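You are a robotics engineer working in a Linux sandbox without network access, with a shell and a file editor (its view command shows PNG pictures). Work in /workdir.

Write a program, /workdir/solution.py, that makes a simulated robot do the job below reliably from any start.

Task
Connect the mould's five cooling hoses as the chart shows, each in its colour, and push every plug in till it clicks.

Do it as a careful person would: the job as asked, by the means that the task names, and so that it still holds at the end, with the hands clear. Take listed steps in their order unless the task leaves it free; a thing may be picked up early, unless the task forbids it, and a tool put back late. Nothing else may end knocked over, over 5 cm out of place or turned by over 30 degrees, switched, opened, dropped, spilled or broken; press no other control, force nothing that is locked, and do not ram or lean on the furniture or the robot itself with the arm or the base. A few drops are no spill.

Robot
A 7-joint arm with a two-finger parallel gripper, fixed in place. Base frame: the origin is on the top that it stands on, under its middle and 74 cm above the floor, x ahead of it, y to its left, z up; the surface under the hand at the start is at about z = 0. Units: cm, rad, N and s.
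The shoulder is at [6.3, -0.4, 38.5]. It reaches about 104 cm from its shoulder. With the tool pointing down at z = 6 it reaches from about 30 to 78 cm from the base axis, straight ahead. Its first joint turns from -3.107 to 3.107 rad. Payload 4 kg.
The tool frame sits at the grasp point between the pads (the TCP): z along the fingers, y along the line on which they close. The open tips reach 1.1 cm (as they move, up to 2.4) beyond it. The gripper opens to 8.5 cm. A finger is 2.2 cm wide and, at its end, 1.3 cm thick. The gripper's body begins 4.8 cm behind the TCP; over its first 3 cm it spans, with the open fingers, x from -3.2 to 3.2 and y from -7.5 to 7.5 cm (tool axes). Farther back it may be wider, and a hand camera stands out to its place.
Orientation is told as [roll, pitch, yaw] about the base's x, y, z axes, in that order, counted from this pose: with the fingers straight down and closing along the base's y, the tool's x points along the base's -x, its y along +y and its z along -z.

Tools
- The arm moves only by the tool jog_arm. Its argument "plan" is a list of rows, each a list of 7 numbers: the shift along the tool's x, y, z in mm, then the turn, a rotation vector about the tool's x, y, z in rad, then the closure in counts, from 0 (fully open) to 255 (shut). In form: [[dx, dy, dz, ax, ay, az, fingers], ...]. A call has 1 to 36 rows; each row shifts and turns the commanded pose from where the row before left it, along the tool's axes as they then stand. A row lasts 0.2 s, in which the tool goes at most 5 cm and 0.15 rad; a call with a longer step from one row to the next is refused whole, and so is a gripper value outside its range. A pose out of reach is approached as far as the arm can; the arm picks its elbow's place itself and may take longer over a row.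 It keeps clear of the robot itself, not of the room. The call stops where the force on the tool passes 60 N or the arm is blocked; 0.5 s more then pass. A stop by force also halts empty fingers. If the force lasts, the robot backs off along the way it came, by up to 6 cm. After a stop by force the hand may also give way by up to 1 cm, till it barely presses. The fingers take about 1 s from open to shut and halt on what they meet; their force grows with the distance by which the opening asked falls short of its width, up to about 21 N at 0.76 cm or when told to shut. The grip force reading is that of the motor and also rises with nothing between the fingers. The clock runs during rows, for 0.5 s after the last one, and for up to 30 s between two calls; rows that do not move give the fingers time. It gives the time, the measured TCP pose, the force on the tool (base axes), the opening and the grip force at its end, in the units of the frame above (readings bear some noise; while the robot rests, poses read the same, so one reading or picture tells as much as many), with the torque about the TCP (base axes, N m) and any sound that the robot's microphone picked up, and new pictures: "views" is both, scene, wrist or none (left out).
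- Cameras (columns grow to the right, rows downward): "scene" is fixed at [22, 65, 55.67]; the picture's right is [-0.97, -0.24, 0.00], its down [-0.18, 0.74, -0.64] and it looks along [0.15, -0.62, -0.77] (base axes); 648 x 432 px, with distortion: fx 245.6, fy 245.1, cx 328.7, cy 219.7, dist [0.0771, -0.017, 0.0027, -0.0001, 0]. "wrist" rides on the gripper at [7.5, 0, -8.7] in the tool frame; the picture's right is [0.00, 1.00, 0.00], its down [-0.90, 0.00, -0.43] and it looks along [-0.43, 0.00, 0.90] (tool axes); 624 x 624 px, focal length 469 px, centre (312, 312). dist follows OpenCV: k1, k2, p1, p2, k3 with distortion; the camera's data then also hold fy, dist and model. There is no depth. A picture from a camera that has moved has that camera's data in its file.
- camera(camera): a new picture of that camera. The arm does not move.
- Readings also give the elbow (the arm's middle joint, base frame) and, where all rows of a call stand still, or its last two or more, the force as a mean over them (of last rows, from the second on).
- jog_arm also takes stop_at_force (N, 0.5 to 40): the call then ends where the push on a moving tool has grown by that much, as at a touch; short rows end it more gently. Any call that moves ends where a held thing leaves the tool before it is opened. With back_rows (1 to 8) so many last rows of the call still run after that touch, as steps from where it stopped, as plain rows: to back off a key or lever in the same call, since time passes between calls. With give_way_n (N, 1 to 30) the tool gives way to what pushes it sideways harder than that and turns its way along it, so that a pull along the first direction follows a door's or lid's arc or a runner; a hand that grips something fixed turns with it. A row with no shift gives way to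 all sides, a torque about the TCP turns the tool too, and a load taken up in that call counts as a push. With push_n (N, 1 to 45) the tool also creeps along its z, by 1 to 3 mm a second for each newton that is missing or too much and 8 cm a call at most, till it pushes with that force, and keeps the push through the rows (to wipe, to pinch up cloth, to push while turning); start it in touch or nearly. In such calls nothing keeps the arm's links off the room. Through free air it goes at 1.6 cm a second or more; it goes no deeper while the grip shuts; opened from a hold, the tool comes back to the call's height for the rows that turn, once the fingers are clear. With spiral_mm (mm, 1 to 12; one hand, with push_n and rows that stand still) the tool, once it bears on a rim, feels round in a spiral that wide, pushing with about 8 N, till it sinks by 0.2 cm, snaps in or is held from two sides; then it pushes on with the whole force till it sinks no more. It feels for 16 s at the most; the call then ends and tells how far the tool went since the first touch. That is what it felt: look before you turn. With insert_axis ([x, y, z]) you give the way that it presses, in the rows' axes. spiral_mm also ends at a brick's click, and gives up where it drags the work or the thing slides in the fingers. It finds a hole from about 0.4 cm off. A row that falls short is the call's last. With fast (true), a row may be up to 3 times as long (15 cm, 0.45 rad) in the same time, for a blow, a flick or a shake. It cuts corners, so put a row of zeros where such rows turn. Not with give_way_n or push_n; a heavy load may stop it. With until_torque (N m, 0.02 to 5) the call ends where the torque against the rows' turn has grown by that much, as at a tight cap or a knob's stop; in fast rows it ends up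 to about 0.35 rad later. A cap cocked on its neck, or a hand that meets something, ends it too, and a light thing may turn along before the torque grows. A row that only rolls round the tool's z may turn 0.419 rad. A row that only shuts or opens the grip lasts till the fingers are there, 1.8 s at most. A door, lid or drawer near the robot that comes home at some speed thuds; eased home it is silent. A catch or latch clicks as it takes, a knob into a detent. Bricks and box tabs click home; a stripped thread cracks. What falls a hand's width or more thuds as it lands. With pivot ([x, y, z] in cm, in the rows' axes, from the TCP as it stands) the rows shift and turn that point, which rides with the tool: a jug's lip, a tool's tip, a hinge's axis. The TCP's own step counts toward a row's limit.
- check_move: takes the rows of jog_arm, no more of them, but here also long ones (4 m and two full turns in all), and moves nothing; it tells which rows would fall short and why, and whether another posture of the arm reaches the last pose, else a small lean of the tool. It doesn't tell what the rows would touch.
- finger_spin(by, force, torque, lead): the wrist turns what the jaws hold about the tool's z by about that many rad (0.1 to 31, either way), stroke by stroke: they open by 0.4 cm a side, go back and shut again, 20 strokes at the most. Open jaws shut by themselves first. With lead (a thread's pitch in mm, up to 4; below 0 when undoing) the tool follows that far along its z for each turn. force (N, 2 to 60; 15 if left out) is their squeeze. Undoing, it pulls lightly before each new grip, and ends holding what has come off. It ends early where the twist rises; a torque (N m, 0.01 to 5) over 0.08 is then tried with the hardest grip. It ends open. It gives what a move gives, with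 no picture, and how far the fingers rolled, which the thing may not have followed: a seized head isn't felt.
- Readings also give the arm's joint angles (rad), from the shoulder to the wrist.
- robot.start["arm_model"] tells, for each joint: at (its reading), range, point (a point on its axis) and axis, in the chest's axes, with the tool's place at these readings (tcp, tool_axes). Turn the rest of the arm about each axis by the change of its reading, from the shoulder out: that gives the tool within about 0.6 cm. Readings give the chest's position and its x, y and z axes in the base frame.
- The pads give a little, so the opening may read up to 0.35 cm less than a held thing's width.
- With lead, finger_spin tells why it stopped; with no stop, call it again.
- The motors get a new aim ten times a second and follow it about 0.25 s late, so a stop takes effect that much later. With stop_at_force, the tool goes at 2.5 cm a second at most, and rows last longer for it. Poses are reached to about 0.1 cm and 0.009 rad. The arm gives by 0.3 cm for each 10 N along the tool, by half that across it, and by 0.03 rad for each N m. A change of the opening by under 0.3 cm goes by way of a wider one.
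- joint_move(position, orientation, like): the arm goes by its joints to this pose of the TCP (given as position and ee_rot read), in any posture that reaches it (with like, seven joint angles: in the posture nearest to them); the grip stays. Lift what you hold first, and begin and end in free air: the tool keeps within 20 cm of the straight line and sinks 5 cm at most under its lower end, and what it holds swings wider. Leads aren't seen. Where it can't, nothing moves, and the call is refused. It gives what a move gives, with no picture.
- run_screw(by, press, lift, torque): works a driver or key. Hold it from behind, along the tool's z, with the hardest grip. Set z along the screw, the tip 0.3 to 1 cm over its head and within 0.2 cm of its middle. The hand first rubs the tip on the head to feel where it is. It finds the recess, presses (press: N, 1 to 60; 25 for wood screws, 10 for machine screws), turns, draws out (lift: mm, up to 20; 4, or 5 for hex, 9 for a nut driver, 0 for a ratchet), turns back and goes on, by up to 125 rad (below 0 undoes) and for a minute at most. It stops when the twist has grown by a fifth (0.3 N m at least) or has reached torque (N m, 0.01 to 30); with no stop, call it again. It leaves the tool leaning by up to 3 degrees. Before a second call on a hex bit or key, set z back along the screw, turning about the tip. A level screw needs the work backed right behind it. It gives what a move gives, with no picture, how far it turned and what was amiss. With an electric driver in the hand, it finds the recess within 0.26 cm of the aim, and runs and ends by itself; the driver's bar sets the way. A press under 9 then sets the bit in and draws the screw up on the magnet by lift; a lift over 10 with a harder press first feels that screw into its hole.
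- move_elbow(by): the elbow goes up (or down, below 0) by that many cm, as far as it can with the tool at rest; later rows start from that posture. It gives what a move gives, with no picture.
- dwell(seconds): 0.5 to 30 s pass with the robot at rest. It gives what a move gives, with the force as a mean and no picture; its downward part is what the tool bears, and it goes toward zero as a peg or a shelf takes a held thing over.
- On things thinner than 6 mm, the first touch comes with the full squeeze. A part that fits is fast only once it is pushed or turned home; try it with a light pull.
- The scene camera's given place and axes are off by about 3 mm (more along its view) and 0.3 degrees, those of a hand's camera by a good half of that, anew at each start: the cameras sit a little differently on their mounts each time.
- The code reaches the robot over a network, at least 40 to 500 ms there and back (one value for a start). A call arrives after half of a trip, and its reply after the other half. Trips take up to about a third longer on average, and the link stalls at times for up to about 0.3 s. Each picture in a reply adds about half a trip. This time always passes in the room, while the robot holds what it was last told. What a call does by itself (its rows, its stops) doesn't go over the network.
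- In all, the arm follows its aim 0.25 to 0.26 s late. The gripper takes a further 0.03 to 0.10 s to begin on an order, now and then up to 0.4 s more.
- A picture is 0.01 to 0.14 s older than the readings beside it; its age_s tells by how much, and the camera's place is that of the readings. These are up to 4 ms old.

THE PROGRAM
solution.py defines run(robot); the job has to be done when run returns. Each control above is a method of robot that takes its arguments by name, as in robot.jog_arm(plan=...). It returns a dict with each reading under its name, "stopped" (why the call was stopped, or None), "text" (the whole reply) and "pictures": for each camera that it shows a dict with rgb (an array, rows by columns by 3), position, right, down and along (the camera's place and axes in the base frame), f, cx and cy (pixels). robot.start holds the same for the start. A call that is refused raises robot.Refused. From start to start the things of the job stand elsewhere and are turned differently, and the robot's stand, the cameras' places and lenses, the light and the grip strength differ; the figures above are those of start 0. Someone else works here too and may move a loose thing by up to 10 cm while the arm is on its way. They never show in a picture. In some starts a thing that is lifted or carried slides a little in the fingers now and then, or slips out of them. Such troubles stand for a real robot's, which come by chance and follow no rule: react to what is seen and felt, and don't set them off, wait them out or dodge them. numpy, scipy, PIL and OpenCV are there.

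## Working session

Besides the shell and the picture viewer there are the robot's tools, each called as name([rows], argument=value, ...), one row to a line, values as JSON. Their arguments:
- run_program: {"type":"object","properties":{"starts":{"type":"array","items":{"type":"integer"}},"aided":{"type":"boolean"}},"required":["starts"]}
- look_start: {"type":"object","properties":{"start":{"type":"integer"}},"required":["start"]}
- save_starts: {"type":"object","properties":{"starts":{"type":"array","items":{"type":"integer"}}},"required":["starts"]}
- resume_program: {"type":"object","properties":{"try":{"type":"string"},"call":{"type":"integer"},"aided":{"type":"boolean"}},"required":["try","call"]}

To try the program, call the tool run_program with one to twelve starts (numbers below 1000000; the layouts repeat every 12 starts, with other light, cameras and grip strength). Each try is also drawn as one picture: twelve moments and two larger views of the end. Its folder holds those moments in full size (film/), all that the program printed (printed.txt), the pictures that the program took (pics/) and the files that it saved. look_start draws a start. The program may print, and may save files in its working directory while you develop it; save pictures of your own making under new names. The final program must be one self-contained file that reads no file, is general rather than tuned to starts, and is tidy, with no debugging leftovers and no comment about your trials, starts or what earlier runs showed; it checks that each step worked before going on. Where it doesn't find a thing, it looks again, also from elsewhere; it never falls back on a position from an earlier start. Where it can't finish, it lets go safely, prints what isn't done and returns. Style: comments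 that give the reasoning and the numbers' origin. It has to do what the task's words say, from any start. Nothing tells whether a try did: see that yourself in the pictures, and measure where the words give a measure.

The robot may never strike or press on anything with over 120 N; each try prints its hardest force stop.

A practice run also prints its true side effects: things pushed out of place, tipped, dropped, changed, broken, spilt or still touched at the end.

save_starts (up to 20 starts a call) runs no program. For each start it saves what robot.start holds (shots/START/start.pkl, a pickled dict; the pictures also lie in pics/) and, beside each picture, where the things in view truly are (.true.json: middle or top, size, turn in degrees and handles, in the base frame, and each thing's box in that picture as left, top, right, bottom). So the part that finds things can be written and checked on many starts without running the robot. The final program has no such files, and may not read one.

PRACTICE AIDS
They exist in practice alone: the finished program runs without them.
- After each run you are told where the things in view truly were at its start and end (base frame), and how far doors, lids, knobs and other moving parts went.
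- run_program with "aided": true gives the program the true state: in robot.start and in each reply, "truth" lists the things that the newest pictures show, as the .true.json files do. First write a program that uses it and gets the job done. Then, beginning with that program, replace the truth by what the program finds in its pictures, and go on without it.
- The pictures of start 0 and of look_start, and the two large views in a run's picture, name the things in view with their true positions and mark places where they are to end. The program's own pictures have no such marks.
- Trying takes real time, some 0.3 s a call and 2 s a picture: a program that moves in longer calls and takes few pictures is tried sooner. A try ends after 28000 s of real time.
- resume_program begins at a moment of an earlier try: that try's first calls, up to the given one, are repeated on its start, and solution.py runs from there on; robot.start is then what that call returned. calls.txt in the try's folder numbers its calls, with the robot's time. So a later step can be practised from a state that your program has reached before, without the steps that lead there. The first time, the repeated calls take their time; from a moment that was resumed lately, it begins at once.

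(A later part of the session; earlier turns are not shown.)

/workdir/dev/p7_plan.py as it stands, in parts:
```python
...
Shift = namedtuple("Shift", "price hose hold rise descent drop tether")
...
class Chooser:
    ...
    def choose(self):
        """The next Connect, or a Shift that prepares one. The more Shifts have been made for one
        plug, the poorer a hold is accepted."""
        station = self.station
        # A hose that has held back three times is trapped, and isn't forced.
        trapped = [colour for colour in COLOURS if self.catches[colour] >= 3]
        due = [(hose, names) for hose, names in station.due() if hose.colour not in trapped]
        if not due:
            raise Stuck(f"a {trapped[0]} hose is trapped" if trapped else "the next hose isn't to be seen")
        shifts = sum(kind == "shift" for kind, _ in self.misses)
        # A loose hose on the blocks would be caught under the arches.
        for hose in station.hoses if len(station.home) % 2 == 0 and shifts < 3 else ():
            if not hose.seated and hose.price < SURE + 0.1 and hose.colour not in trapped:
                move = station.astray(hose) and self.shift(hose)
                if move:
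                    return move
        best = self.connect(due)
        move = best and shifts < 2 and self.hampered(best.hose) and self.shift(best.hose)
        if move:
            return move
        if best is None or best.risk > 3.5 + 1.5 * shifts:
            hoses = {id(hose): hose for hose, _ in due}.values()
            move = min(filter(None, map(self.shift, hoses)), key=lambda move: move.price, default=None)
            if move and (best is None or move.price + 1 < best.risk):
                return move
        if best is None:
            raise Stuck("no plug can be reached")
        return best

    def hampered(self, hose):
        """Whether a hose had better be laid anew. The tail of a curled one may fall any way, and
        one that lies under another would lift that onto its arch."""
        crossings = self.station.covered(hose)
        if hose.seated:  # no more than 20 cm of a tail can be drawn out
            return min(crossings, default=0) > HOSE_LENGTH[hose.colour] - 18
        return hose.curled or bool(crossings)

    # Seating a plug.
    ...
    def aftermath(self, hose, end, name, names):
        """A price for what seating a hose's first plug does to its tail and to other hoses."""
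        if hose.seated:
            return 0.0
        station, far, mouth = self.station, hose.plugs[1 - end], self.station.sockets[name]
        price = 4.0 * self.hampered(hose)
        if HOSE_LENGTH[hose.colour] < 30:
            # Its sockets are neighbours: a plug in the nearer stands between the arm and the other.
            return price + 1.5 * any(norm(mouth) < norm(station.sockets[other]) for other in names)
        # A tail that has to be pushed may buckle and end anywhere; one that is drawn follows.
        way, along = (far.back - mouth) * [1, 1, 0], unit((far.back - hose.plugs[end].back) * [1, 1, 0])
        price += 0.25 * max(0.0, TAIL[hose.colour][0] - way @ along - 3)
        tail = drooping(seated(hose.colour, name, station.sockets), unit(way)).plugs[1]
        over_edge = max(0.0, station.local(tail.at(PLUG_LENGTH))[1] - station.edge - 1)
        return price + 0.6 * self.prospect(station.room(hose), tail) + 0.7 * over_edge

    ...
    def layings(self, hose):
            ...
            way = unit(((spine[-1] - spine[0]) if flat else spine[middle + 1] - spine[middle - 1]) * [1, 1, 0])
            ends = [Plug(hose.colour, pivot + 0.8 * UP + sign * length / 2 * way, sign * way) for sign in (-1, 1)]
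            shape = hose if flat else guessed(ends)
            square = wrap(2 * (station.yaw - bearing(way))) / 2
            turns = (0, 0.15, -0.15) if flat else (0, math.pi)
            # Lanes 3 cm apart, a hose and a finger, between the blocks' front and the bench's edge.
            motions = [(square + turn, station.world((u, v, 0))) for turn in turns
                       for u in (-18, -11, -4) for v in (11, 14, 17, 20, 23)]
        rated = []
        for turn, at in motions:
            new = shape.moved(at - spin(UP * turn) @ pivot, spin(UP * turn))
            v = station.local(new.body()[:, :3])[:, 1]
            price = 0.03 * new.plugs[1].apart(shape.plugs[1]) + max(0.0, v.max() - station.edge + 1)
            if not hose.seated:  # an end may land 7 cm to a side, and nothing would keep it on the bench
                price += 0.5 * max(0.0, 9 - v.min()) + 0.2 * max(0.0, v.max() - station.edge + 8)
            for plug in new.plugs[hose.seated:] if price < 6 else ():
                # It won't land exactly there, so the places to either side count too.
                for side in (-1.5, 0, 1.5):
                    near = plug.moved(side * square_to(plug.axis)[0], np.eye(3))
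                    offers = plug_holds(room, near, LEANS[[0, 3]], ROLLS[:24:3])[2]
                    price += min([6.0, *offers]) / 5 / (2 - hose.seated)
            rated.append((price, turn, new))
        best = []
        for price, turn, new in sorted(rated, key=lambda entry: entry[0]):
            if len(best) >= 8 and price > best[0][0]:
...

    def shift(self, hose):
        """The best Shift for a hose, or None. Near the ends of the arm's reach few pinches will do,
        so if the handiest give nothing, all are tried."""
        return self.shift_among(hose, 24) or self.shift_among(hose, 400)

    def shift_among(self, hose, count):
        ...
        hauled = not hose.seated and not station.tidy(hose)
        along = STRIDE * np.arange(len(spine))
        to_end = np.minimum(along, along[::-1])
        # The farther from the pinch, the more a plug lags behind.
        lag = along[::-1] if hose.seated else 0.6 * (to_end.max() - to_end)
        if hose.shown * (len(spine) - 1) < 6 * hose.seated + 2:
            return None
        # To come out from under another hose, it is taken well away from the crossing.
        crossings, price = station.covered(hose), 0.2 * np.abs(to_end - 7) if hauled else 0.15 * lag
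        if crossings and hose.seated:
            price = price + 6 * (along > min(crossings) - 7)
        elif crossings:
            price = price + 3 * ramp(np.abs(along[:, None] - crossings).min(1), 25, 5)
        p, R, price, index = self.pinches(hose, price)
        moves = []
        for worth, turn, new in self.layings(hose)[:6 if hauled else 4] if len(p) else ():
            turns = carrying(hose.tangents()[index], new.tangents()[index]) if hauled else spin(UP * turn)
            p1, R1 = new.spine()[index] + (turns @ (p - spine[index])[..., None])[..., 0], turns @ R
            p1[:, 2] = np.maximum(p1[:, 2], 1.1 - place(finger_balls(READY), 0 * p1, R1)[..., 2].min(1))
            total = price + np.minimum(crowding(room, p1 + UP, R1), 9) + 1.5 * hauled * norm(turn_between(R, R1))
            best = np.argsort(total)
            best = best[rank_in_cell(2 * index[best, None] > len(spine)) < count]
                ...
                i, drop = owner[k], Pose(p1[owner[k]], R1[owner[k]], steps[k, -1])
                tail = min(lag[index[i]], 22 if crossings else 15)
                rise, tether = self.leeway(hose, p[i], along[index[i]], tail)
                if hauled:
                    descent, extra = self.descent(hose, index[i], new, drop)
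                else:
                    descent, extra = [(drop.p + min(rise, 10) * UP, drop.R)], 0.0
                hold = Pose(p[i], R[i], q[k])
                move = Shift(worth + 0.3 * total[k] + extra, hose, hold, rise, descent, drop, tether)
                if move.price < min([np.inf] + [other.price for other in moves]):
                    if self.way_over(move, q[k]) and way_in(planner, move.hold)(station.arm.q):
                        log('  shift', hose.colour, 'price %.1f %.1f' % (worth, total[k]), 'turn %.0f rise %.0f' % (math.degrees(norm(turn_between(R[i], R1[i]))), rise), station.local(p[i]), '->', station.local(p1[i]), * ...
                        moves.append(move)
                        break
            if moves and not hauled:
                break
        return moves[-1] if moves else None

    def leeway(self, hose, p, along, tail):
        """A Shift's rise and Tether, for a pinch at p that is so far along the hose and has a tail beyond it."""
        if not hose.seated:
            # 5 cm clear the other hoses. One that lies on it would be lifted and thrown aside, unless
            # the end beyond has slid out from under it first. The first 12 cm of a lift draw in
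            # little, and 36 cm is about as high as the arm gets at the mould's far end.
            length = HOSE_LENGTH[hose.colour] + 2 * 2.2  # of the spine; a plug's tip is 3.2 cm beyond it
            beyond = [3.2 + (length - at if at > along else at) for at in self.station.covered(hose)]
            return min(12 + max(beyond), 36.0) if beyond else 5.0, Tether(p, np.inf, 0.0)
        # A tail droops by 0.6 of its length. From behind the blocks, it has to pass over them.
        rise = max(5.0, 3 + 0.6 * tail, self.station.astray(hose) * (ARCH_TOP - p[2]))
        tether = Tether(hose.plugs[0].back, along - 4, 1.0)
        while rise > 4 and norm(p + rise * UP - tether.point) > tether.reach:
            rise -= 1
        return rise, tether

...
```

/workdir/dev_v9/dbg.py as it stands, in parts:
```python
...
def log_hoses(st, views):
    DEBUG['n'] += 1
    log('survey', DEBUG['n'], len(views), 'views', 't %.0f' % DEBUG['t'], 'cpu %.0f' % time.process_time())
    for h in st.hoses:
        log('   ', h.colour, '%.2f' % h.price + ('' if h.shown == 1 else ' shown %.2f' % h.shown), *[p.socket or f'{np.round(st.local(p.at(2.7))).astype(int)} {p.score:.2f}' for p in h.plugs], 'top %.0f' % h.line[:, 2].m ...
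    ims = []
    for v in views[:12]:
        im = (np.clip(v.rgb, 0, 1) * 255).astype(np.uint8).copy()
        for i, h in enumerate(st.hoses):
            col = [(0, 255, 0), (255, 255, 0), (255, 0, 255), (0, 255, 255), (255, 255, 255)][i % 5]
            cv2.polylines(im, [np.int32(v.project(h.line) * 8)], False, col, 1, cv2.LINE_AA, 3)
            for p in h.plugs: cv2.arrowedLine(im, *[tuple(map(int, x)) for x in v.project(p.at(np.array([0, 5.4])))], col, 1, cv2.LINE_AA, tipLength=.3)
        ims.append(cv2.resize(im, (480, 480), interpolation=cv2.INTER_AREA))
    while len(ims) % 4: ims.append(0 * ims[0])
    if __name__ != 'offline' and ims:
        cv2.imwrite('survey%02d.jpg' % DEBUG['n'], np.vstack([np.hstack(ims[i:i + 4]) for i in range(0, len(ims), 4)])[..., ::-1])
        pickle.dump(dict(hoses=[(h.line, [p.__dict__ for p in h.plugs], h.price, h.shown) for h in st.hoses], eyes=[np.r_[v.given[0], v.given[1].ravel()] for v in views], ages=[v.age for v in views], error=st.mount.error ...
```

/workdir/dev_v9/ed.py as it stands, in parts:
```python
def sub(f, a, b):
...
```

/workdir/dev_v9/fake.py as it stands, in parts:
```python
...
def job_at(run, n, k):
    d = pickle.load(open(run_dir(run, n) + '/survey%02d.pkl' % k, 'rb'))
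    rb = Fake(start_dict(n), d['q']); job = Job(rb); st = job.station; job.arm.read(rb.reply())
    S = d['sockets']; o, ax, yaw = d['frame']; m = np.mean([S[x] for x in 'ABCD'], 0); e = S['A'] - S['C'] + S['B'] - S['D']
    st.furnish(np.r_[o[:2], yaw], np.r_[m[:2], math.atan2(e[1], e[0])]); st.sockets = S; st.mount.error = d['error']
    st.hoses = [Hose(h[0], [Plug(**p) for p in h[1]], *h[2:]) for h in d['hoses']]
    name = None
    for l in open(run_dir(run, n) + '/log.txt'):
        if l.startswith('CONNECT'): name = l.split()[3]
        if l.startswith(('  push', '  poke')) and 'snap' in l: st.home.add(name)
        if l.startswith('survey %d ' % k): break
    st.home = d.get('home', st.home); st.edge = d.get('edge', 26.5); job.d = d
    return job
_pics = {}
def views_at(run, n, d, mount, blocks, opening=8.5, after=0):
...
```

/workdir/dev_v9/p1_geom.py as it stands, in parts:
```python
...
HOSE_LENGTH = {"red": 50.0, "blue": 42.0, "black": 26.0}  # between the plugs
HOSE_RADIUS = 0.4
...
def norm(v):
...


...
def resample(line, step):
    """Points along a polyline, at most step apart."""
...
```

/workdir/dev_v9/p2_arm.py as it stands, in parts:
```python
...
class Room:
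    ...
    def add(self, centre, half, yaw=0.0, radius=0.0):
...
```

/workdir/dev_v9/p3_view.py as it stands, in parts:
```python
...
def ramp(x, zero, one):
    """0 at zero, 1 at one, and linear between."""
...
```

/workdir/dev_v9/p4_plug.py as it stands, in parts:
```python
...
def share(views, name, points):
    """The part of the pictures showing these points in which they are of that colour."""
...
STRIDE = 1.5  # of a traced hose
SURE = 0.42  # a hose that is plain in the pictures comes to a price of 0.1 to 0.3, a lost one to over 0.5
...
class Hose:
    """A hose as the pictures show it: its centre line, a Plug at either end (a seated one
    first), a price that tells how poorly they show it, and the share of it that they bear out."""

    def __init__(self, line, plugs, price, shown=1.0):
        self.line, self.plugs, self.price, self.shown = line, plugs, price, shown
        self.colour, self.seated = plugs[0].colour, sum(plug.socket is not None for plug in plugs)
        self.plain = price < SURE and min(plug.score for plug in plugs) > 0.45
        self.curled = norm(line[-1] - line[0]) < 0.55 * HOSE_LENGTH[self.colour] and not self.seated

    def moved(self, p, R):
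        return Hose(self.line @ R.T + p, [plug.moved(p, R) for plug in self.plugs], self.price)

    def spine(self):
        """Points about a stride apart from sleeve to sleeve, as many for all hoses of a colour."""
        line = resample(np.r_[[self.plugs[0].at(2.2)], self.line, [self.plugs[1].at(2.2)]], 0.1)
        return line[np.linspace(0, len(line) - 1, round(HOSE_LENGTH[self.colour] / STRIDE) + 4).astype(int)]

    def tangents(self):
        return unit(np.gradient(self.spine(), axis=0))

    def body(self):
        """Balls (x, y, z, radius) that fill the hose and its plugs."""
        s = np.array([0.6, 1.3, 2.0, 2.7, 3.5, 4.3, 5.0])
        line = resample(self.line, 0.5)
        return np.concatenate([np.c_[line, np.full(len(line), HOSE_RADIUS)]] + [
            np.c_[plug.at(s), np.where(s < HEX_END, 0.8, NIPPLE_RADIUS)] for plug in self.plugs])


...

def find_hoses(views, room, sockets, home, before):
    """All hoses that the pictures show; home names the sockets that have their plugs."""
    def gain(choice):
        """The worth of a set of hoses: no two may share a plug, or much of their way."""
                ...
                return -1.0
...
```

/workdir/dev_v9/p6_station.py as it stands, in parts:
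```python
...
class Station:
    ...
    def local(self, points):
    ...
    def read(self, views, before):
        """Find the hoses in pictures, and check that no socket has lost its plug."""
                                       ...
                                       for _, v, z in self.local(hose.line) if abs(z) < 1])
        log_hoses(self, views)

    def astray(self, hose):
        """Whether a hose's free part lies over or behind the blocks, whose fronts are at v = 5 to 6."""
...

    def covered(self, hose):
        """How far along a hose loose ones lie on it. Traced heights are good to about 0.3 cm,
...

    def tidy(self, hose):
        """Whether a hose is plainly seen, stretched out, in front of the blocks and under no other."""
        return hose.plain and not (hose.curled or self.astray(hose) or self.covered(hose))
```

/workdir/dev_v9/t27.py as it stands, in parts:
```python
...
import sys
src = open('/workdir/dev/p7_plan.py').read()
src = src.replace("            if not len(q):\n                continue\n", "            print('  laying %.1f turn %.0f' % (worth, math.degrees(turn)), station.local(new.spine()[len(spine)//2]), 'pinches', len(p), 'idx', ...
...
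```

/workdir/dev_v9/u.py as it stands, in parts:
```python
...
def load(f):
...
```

```bash
cd /workdir; cp -r dev dev_v10; cat dev/ed.py
cat > /tmp/e.py <<'EOF'
from ed import *
sub('p4_plug.py', '''    first), a price that tells how poorly they show it, and the share of it that they bear out."""
''', '''    first), a price that tells how poorly they show it, and the share of it that they bear out.
    under lists the loose hoses that lie on it, each with the point where it does."""
''')
sub('p4_plug.py', '''        self.line, self.plugs, self.price, self.shown = line, plugs, price, shown
''', '''        self.line, self.plugs, self.price, self.shown, self.under = line, plugs, price, shown, []
''')
sub('p4_plug.py', '''    def body(self):
''', '''    def crossings(self):
        """How far along its spine other hoses lie on it."""
        return [STRIDE * norm(self.spine() - point).argmin() for _, point in self.under]

    def body(self):
''')
sub('p4_plug.py', '''def find_hoses(views, room''', '''def lying_on(views, hose, other):
    """The points at which another hose lies on this one."""
    line, points = resample(hose.spine(), 0.3), resample(other.spine(), 0.3)
    apart, index = cKDTree(points[:, :2]).query(line[:, :2])
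    near = np.flatnonzero(apart < HOSE_RADIUS)
    for some in np.split(near, np.flatnonzero(np.diff(near) > 8) + 1) if len(near) else ():
        mine, its = line[some], points[index[some]]
        # A crossing shows the upper hose's colour. Of twins only the traced heights tell, which
        # are good to about 0.3 cm, so a crossing that may be either way counts.
        shown = share(views, other.colour, its) - share(views, hose.colour, mine)
        if np.mean(its[:, 2] - mine[:, 2] + 3 * shown * (other.colour != hose.colour)) > -0.2:
            yield mine.mean(0)


def find_hoses(views, room''')
sub('p6_station.py', '''        log_hoses(self, views)
''', '''        self.pile(views)
        log_hoses(self, views)

    def pile(self, views):
        """Note which hose lies under which."""
        loose = [hose for hose in self.hoses if not hose.seated and hose.price < SURE + 0.1]
        for hose in self.hoses:
            hose.under = [(other, point) for other in loose if other is not hose
                          for point in lying_on(views, hose, other)]

    def beneath(self, hose):
        """The hoses on which a loose one lies, each with the point where it does."""
        return [(other, point) for other in self.hoses for upper, point in other.under if upper is hose]
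''')
s = open('p6_station.py').read(); i = s.index('    def covered(self, hose):'); 
s = s[:i] + '''    def tidy(self, hose):
        """Whether a hose is plainly seen, stretched out, in front of the blocks and across no other."""
        return hose.plain and not (hose.curled or self.astray(hose) or hose.under or self.beneath(hose))
'''
open('p6_station.py', 'w').write(s)
sub('p7_plan.py', '''        move = best and shifts < 2 and self.hampered(best.hose) and self.shift(best.hose)
        if move:
            return move
        if best is None or best.risk > 3.5 + 1.5 * shifts:
            hoses = {id(hose): hose for hose, _ in due}.values()
            move = min(filter(None, map(self.shift, hoses)), key=lambda move: move.price, default=None)
''', '''        if best and shifts < 3 and self.hampered(best.hose):
            # What lies on it is taken off. If it falls back on it twice, the lower one is drawn out.
            upper = [hose for hose, _ in best.hose.under if shifts < 2 and hose.colour not in trapped]
            move = self.best_shift([best.hose, *upper])
            if move:
                return move
        if best is None or best.risk > 3.5 + 1.5 * shifts:
            move = self.best_shift(hose for hose, _ in due)
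''')
sub('p7_plan.py', '''        crossings = self.station.covered(hose)
        if hose.seated:  # no more than 20 cm of a tail can be drawn out
            return min(crossings, default=0) > HOSE_LENGTH[hose.colour] - 18
        return hose.curled or bool(crossings)
''', '''        if hose.seated:  # no more than 20 cm of a tail can be drawn out
            return min(hose.crossings(), default=0) > HOSE_LENGTH[hose.colour] - 16
        return hose.curled or bool(hose.under)
''')
sub('p7_plan.py', '''        price = 4.0 * self.hampered(hose)
''', '''        # One that lies on others would have to be moved later if it weren't used now.
        price = 4.0 * self.hampered(hose) - 2.5 * bool(station.beneath(hose))
''')
sub('p7_plan.py', '''        rated = []
        for turn, at in motions:
''', '''        rated, lower = [], {other: cKDTree(other.body()[:, :2]) for other, _ in station.beneath(hose)}
        for turn, at in motions:
''')
sub('p7_plan.py', '''            for plug in new.plugs[hose.seated:] if price < 6 else ():
''', '''            # It is to come off those that it lies on, and as a rule lands within 4 cm of its lane.
            price += sum(2 * ramp(tree.query(new.spine()[:, :2])[0].min(), 5, 1) for tree in lower.values())
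            for plug in new.plugs[hose.seated:] if price < 6 else ():
''')
sub('p7_plan.py', '''    def shift(self, hose):
        """The best Shift for a hose,''', '''    def best_shift(self, hoses):
        """The cheapest Shift of any of these hoses, or None."""
        return min(filter(None, map(self.shift, dict.fromkeys(hoses))), key=lambda move: move.price, default=None)

    def upset(self, hose):
        """For each point of a hose's spine, a price for what a lift there does to those that lie on it."""
        station, spine = self.station, hose.spine()
        price = np.zeros(len(spine))
        for upper, point in hose.under:
            # The upper one is thrown by up to 10 cm: the more, the nearer the crossing is to the pinch.
            apart, front = norm(spine - point), station.local(upper.spine())[:, 1].max()
            price += 1.5 + 2 * ramp(apart, 27, 7) + 0.3 * max(0.0, front - station.edge + 6)
            # Of two that are wound round each other, the one lifted where it is lower takes the other along.
            for other, second in station.beneath(hose):
                price += 6 * (other is upper) * (apart < norm(spine - second))
        return price

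    def shift(self, hose):
        """The best Shift for a hose,''')
sub('p7_plan.py', '''        crossings, price = station.covered(hose), 0.2 * np.abs(to_end - 7) if hauled else 0.15 * lag
        if crossings and hose.seated:
            price = price + 6 * (along > min(crossings) - 7)
        elif crossings:
            price = price + 3 * ramp(np.abs(along[:, None] - crossings).min(1), 25, 5)
''', '''        crossings, upset = hose.crossings(), self.upset(hose)
        price = (0.2 * np.abs(to_end - 7) if hauled else 0.15 * lag) + upset
        if crossings and hose.seated:
            price += 6 * (along > min(crossings) - 9)
''')
sub('p7_plan.py', '''                move = Shift(worth + 0.3 * total[k] + extra, hose,''', '''                move = Shift(worth + 0.3 * total[k] + 0.7 * upset[index[i]] + extra, hose,''')
sub('p7_plan.py', '''for at in self.station.covered(hose)]
            return min(12 + max''', '''for at in hose.crossings()]
            return min(14 + max''')
sub('p7_plan.py', "'price %.1f %.1f' % (worth, total[k]),", "'price %.1f %.1f up %.1f = %.1f' % (worth, total[k], upset[index[i]], move.price),")
sub('fake.py', "job.d = d\n", "job.d = d\n    st.pile(views_at(run, n, d, st.mount, st.blocks.boxes))\n")
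sub('dbg.py', "'top %.0f' % h.line[:, 2].max())", "'top %.0f' % h.line[:, 2].max(), *['under %s@%.0f' % (o.colour, st.local(p)[0]) for o, p in h.under])")
EOF
(cd dev; PYTHONPATH=. python3 /tmp/e.py); grep -n covered dev/p*.py
cat > /tmp/n.py <<'EOF'
exec(open('/workdir/dev/fake.py').read())
import sys
V = '-v' in sys.argv
nm = lambda st, h: ('k' if h.colour == 'black' else h.colour[0]) + '%.0f' % st.local(h.spine())[:, 1].mean() + '*' * h.seated
if not V: log = lambda *a: None
for a in [a for a in sys.argv[1:] if a != '-v']:
    run, n, k = map(int, a.split(',')); job = job_at(run, n, k); st = job.station; t = time.process_time()
    print('L%d' % (n % 12), k, ''.join(sorted(st.home)), ' '.join('%s/%s@%.0f' % (nm(st, o), nm(st, h), st.local(p)[0]) for h in st.hoses for o, p in h.under), end=' => ')
    try: m = job.chooser.choose()
    except Stuck as e: print('STUCK', e); continue
    if isinstance(m, Connect): print('CONNECT', nm(st, m.hose), m.end, m.name, 'price %.1f risk %.1f' % (m.price, m.risk), end=' ')
    else: print('SHIFT', nm(st, m.hose), 'price %.1f rise %.0f' % (m.price, m.rise), st.local(m.hold.p).round(), st.local(m.drop.p).round(), end=' ')
    print('%.0fs' % (time.process_time() - t), flush=True)
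EOF
export OMP_NUM_THREADS=1; time python3 /tmp/n.py 41,96,{1,3,5} 41,97,{1,3} 41,98,{1,3,5} 41,99,{1,3} 41,100,{1,3,5} 41,101,{1,3,5} 41,102,{1,3,5} 41,103,{1,3} 41,104,{1,3,5} 41,107,{1,3}
```

```text
def sub(f, a, b):
    s = open(f).read(); assert s.count(a) == 1, (f, a[:60], s.count(a)); open(f, 'w').write(s.replace(a, b))
def cut(f, a, b, new):
    """replace from the start of a up to (not including) b"""
    s = open(f).read(); assert s.count(a) == 1, (f, a[:60], s.count(a)); i = s.index(a); j = s.index(b, i + 1) if b else len(s); open(f, 'w').write(s[:i] + new + s[j:])
L0 1  b24/r23@-24 b24/b18@-33 => CONNECT b24 1 3 price 0.3 risk -0.6 9s
L0 3 B b23/r23@-18 => CONNECT b6* 1 3 price 1.3 risk 0.0 1s
L0 5 3BD b23/r23@-19 => SHIFT r3* price 2.1 rise 5 [14.  9.  3.] [12. 15.  3.] 3s
L1 1  r13/r17@-20 r17/b22@1 b21/b22@1 r17/b21@2 => CONNECT r13 0 D price 3.6 risk 0.7 8s
L1 3 5D r17/b22@1 b21/b22@-0 r17/b21@2 => SHIFT r17 price 2.6 rise 5 [-33.  12.   3.] [-23.  14.   3.] 19s
L2 1  b14/r16@-3 r12/b14@-19 => CONNECT b25 0 B price 2.4 risk 0.1 6s
L2 3 3B b14/r16@-3 r12/b14@-20 => CONNECT r12 0 5 price 2.7 risk 0.6 2s
L2 5 35BD b14/r16@-3 => SHIFT b14 price 2.7 rise 5 [-33.  11.   2.] [-37.  23.   3.] 19s
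L3 1  k8/b8@-9 => CONNECT b26 1 3 price 3.0 risk 0.1 13s
L3 3 3B k8/b8@-9 => CONNECT r21 1 5 price 5.4 risk 1.2 6s
L4 1  b12/r13@-7 b12/k10@-1 => CONNECT r20 0 D price 2.7 risk 0.3 10s
L4 3 D b12/r13@-7 b12/k10@-2 => CONNECT r5* 1 5 price 1.9 risk 0.2 0s
L4 5 5BD b12/r13@-7 b12/k10@-2 => CONNECT b6* 1 3 price 1.4 risk 0.0 1s
L5 1  r12/r12@-10 b10/r12@-7 r12/b10@-8 k8/b10@3 => CONNECT b24 1 3 price 3.0 risk 0.1 6s
L5 3 3B r12/r12@-9 r12/b11@-7 r12/b11@-8 k8/b11@3 => CONNECT r12 1 5 price 6.1 risk 1.4 3s
L5 5 35B b11/r12@-7 k8/b11@2 => CONNECT r10* 1 D price 2.7 risk 0.8 1s
L6 1  k12/r13@-13 k12/b17@-23 => CONNECT r21 0 5 price 6.8 risk 1.7 5s
L6 3 5 k13/r13@-13 k13/b17@-23 => CONNECT r9* 1 D price 1.5 risk 0.0 0s
L6 5 5BD k13/r13@-13 k13/b17@-24 => CONNECT b8* 1 3 price 1.4 risk 0.3 1s
L7 1  r14/r11@-1 b16/r14@-19 r14/b16@-6 => CONNECT b23 1 B price 2.8 risk 0.1 4s
L7 3 3B r14/r11@-1 b16/r14@-20 r14/b16@-5 => SHIFT b16 price 3.7 rise 31 [-32.  19.   3.] [-29.  20.   3.] 9s
L8 1  k9/r10@-17 r20/b20@-3 => CONNECT r20 0 5 price 0.9 risk -0.3 6s
L8 3 5D k9/r10@-17 => CONNECT b20 0 3 price 3.7 risk 0.3 3s
L8 5 35BD k9/r10@-17 => SHIFT k9 price 2.5 rise 5 [-27.  11.   3.] [-19.  20.   3.] 11s
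L11 1  b7/r11@-0 b7/r15@-2 b7/k8@1 => SHIFT b7 price 2.6 rise 5 [-9. 19.  3.] [-35.  20.   3.] 4s
L11 3 B  => CONNECT b6* 1 3 price 2.5 risk 1.0 1s
real	3m9.487s
user	3m3.623s
sys	0m5.668s
```

```bash
cd /workdir; export OMP_NUM_THREADS=1; cat > /tmp/e.py <<'EOF'
from ed import *
sub('p7_plan.py', "- 2.5 * bool(station.beneath(hose))", "- 4.0 * bool(station.beneath(hose))")
sub('p7_plan.py', "0.2 * max(0.0, v.max() - station.edge + 8)", "0.06 * max(0.0, v.max() - station.edge + 8) ** 2")
EOF
(cd dev; PYTHONPATH=. python3 /tmp/e.py)
cat > /tmp/o.py <<'EOF'
# surveys at which a new hose is begun (even number home), first one of each
import glob, pickle, sys
for run in sys.argv[1:]:
  for d in sorted(glob.glob('/workdir/runs/%03d_start*' % int(run)), key=lambda d: int(d.split('start')[1]) % 12):
    n = int(d.split('start')[1]); seen = set()
    if n % 12 in (9, 10): continue
    for f in sorted(glob.glob(d + '/survey*.pkl')):
        h = len(pickle.load(open(f, 'rb'))['home'])
        if h in (0, 2, 4, 6) and h not in seen: seen.add(h); print('%s,%d,%d' % (run, n, int(f[-6:-4])), end=' ')
EOF
time python3 /tmp/n.py $(python3 /tmp/o.py 41)
```

```text
L0 1  b24/r23@-24 b24/b18@-33 => CONNECT b24 1 3 price -1.2 risk -1.1 16s
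L0 4 3B b23/r23@-20 => CONNECT r10 0 D price 7.5 risk 2.4 4s
L0 10 35BD b23/r23@-19 => SHIFT b23 price 0.8 rise 5 [ 3. 26.  3.] [11. 17.  3.] 18s
L0 14 235BCD  => CONNECT b25 0 A price 2.7 risk 0.4 6s
L1 1  r13/r17@-20 r17/b22@1 b21/b22@1 r17/b21@2 => CONNECT r13 0 D price 2.1 risk 0.2 5s
L1 3 5D r17/b22@1 b21/b22@-0 r17/b21@2 => SHIFT r17 price 2.6 rise 5 [-33.  12.   3.] [-23.  14.   3.] 20s
L1 9 35BD b15/r12@1 => SHIFT b15 price 2.7 rise 5 [-34.  15.   3.] [-34.  23.   3.] 9s
L1 12 235BCD  => CONNECT b17 1 6 price 2.3 risk 0.1 2s
L2 1  b14/r16@-3 r12/b14@-19 => CONNECT r12 0 5 price 1.3 risk 0.1 6s
L2 3 3B b14/r16@-3 r12/b14@-20 => CONNECT r12 0 5 price 1.2 risk 0.1 2s
L2 5 35BD b14/r16@-3 => SHIFT r16 price 3.0 rise 36 [-25.  20.   3.] [-33.  20.   3.] 9s
L2 8 235BCD  => CONNECT b12 1 A price 3.8 risk 2.2 2s
L3 1  k8/b8@-9 => CONNECT b26 1 3 price 3.0 risk 0.1 16s
L3 3 3B k8/b8@-9 => CONNECT r21 1 5 price 5.4 risk 1.2 4s
L3 6 35BD k8/b8@-9 => CONNECT r13 0 2 price 4.2 risk 0.7 2s
L3 8 235BCD k8/b8@-9 => SHIFT k8 price 1.8 rise 5 [ 8. 11.  3.] [10. 17.  3.] 7s
L4 1  b12/r13@-7 b12/k10@-1 => CONNECT b12 0 B price 1.9 risk 0.2 13s
L4 4 5D b12/r13@-7 b12/k10@-2 => CONNECT b12 0 B price 1.9 risk 0.2 2s
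L4 6 35BD b12/r13@-7 b12/k10@-2 => SHIFT b12 price 1.9 rise 5 [-22.  16.   3.] [-29.  20.   3.] 9s
L4 10 235BCD  => CONNECT b16 1 6 price 5.1 risk 1.0 3s
L5 1  r12/r12@-10 b10/r12@-7 r12/b10@-8 k8/b10@3 => CONNECT b24 1 3 price 3.0 risk 0.1 6s
L5 3 3B r12/r12@-9 r12/b11@-7 r12/b11@-8 k8/b11@3 => CONNECT r12 1 5 price 4.6 risk 0.9 3s
L5 6 35BD b11/r12@-7 k8/b11@4 => SHIFT r12 price 2.3 rise 36 [19. 12.  3.] [19. 14.  3.] 20s
L5 10 235BCD k8/b10@4 => SHIFT k8 price 2.6 rise 5 [-13.   7.   3.] [-14.  20.   3.] 14s
L6 1  k12/r13@-13 k12/b17@-23 => CONNECT r21 0 5 price 6.8 risk 1.7 4s
L6 4 5D k13/r13@-12 k13/b17@-23 => CONNECT b24 1 B price 3.6 risk 0.4 5s
L6 6 35BD k13/r13@-13 k13/b17@-23 => SHIFT r13 price 3.1 rise 36 [14. 15.  3.] [16. 14.  3.] 8s
L6 9 235BCD  => CONNECT k11 1 1 price 2.2 risk 0.4 3s
L7 1  r14/r11@-1 b16/r14@-19 r14/b16@-6 => CONNECT b23 1 B price 2.8 risk 0.1 4s
L7 3 3B r14/r11@-1 b16/r14@-20 r14/b16@-5 => SHIFT b16 price 3.8 rise 31 [-32.  19.   3.] [-29.  20.   3.] 8s
L7 6 35BD b16/r15@-22 r15/b16@-7 => SHIFT b16 price 3.4 rise 31 [-33.  18.   3.] [-28.  20.   3.] 8s
L7 9 235BCD  => CONNECT b25 1 A price 2.6 risk 0.1 1s
L8 1  k9/r10@-17 r20/b20@-3 => CONNECT r20 0 5 price -0.6 risk -0.7 4s
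L8 3 5D k9/r10@-17 => CONNECT b20 0 3 price 3.7 risk 0.3 3s
L8 5 35BD k9/r10@-17 => SHIFT k9 price 2.6 rise 5 [-27.  11.   3.] [-19.  20.   3.] 6s
L8 8 235BCD  => CONNECT b15 1 6 price 2.1 risk 0.2 2s
L11 1  b7/r11@-0 b7/r15@-2 b7/k8@1 => SHIFT b7 price 2.6 rise 5 [-9. 19.  3.] [-35.  20.   3.] 3s
L11 5 3B  => CONNECT r11 1 5 price 6.3 risk 2.1 2s
L11 7 35BD  => CONNECT r15 1 C price 2.6 risk 0.1 1s
L11 9 235BCD  => CONNECT b20 0 6 price 2.6 risk 0.4 2s
real	5m12.028s
user	5m3.399s
sys	0m8.338s
```

```bash
cd /workdir; cat dev/mk.sh dev/sm.sh dev/chk.py; sh dev/mk.sh; python3 -c "import ast;ast.parse(open('solution.py').read())"
```

```text
cd /workdir/dev; cat p1_geom.py dbg.py p[2-9]*.py > ../solution.py; python3 -m py_compile ../solution.py
# one line per try: sm.sh run
for d in /workdir/runs/$1_start*; do echo -n "${d##*start}: "; awk '/^CONNECT/{printf " %s/%s:", $4, $10} /^  push/{printf "%s", ($2==9?"p":$2==20?"P":$2==10?"":"X"); if ($0 ~ /snap/) printf "!"} /^  regrip/{printf "R"} /^SHIFT/{printf " shift-%s", $2} /^HELD/{printf "<HB>"} /^  shift.*haul/{h=1} /^SHIFT/{if(h)printf "(H)"; h=0} /^HEARD/{printf "<%s>", $2} /^STOPPED/{printf "<S>"} /^TROUBLE/{printf "(T)"}' $d/log.txt; echo; done
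# chk.py : lines "start colour x y z x y z ..." on stdin; names the sockets of each hose from the true plug middles
import sys, numpy as np
P = {"5": (-5.5, -2.8, 11.6), "3": (0.5, -2.8, 11.6), "2": (5.5, -2.8, 11.6), "6": (-5.5, 2.8, 11.6), "4": (0.5, 2.8, 11.6), "1": (5.5, 2.8, 11.6),
     "D": (-27.8, -2.8, 9.1), "B": (-22.2, -2.8, 9.1), "C": (-27.8, 2.8, 9.1), "A": (-22.2, 2.8, 9.1)}
N = list(P); Q = np.array([P[n] for n in N])
for l in sys.stdin:
    w = l.split(); cols = w[1::7]; X = np.array([[float(v) for v in w[2 + 7 * i:8 + 7 * i]] for i in range(5)]).reshape(10, 3)
    best = None
    for a in np.radians(np.arange(0, 360, .25)):
        R = np.array([[np.cos(a), -np.sin(a), 0], [np.sin(a), np.cos(a), 0], [0, 0, 1]]); Y = Q @ R.T; Y[:, :2] += X[:, :2].mean(0) - Y[:, :2].mean(0)
        d = np.linalg.norm(X[:, None] - Y, axis=-1); e = d.min(1).max()
        if best is None or e < best[0]: best = (e, d.argmin(1))
    got = sorted(c + ':' + ''.join(sorted(N[k] for k in best[1][2 * i:2 * i + 2])) for i, c in enumerate(cols))
    print(w[0], 'worst %.2f' % best[0], got, 'OK' if got == sorted(['b:3B', 'r:5D', 'r:2C', 'b:6A', 'k:14']) and best[0] < .3 else 'NO')
```

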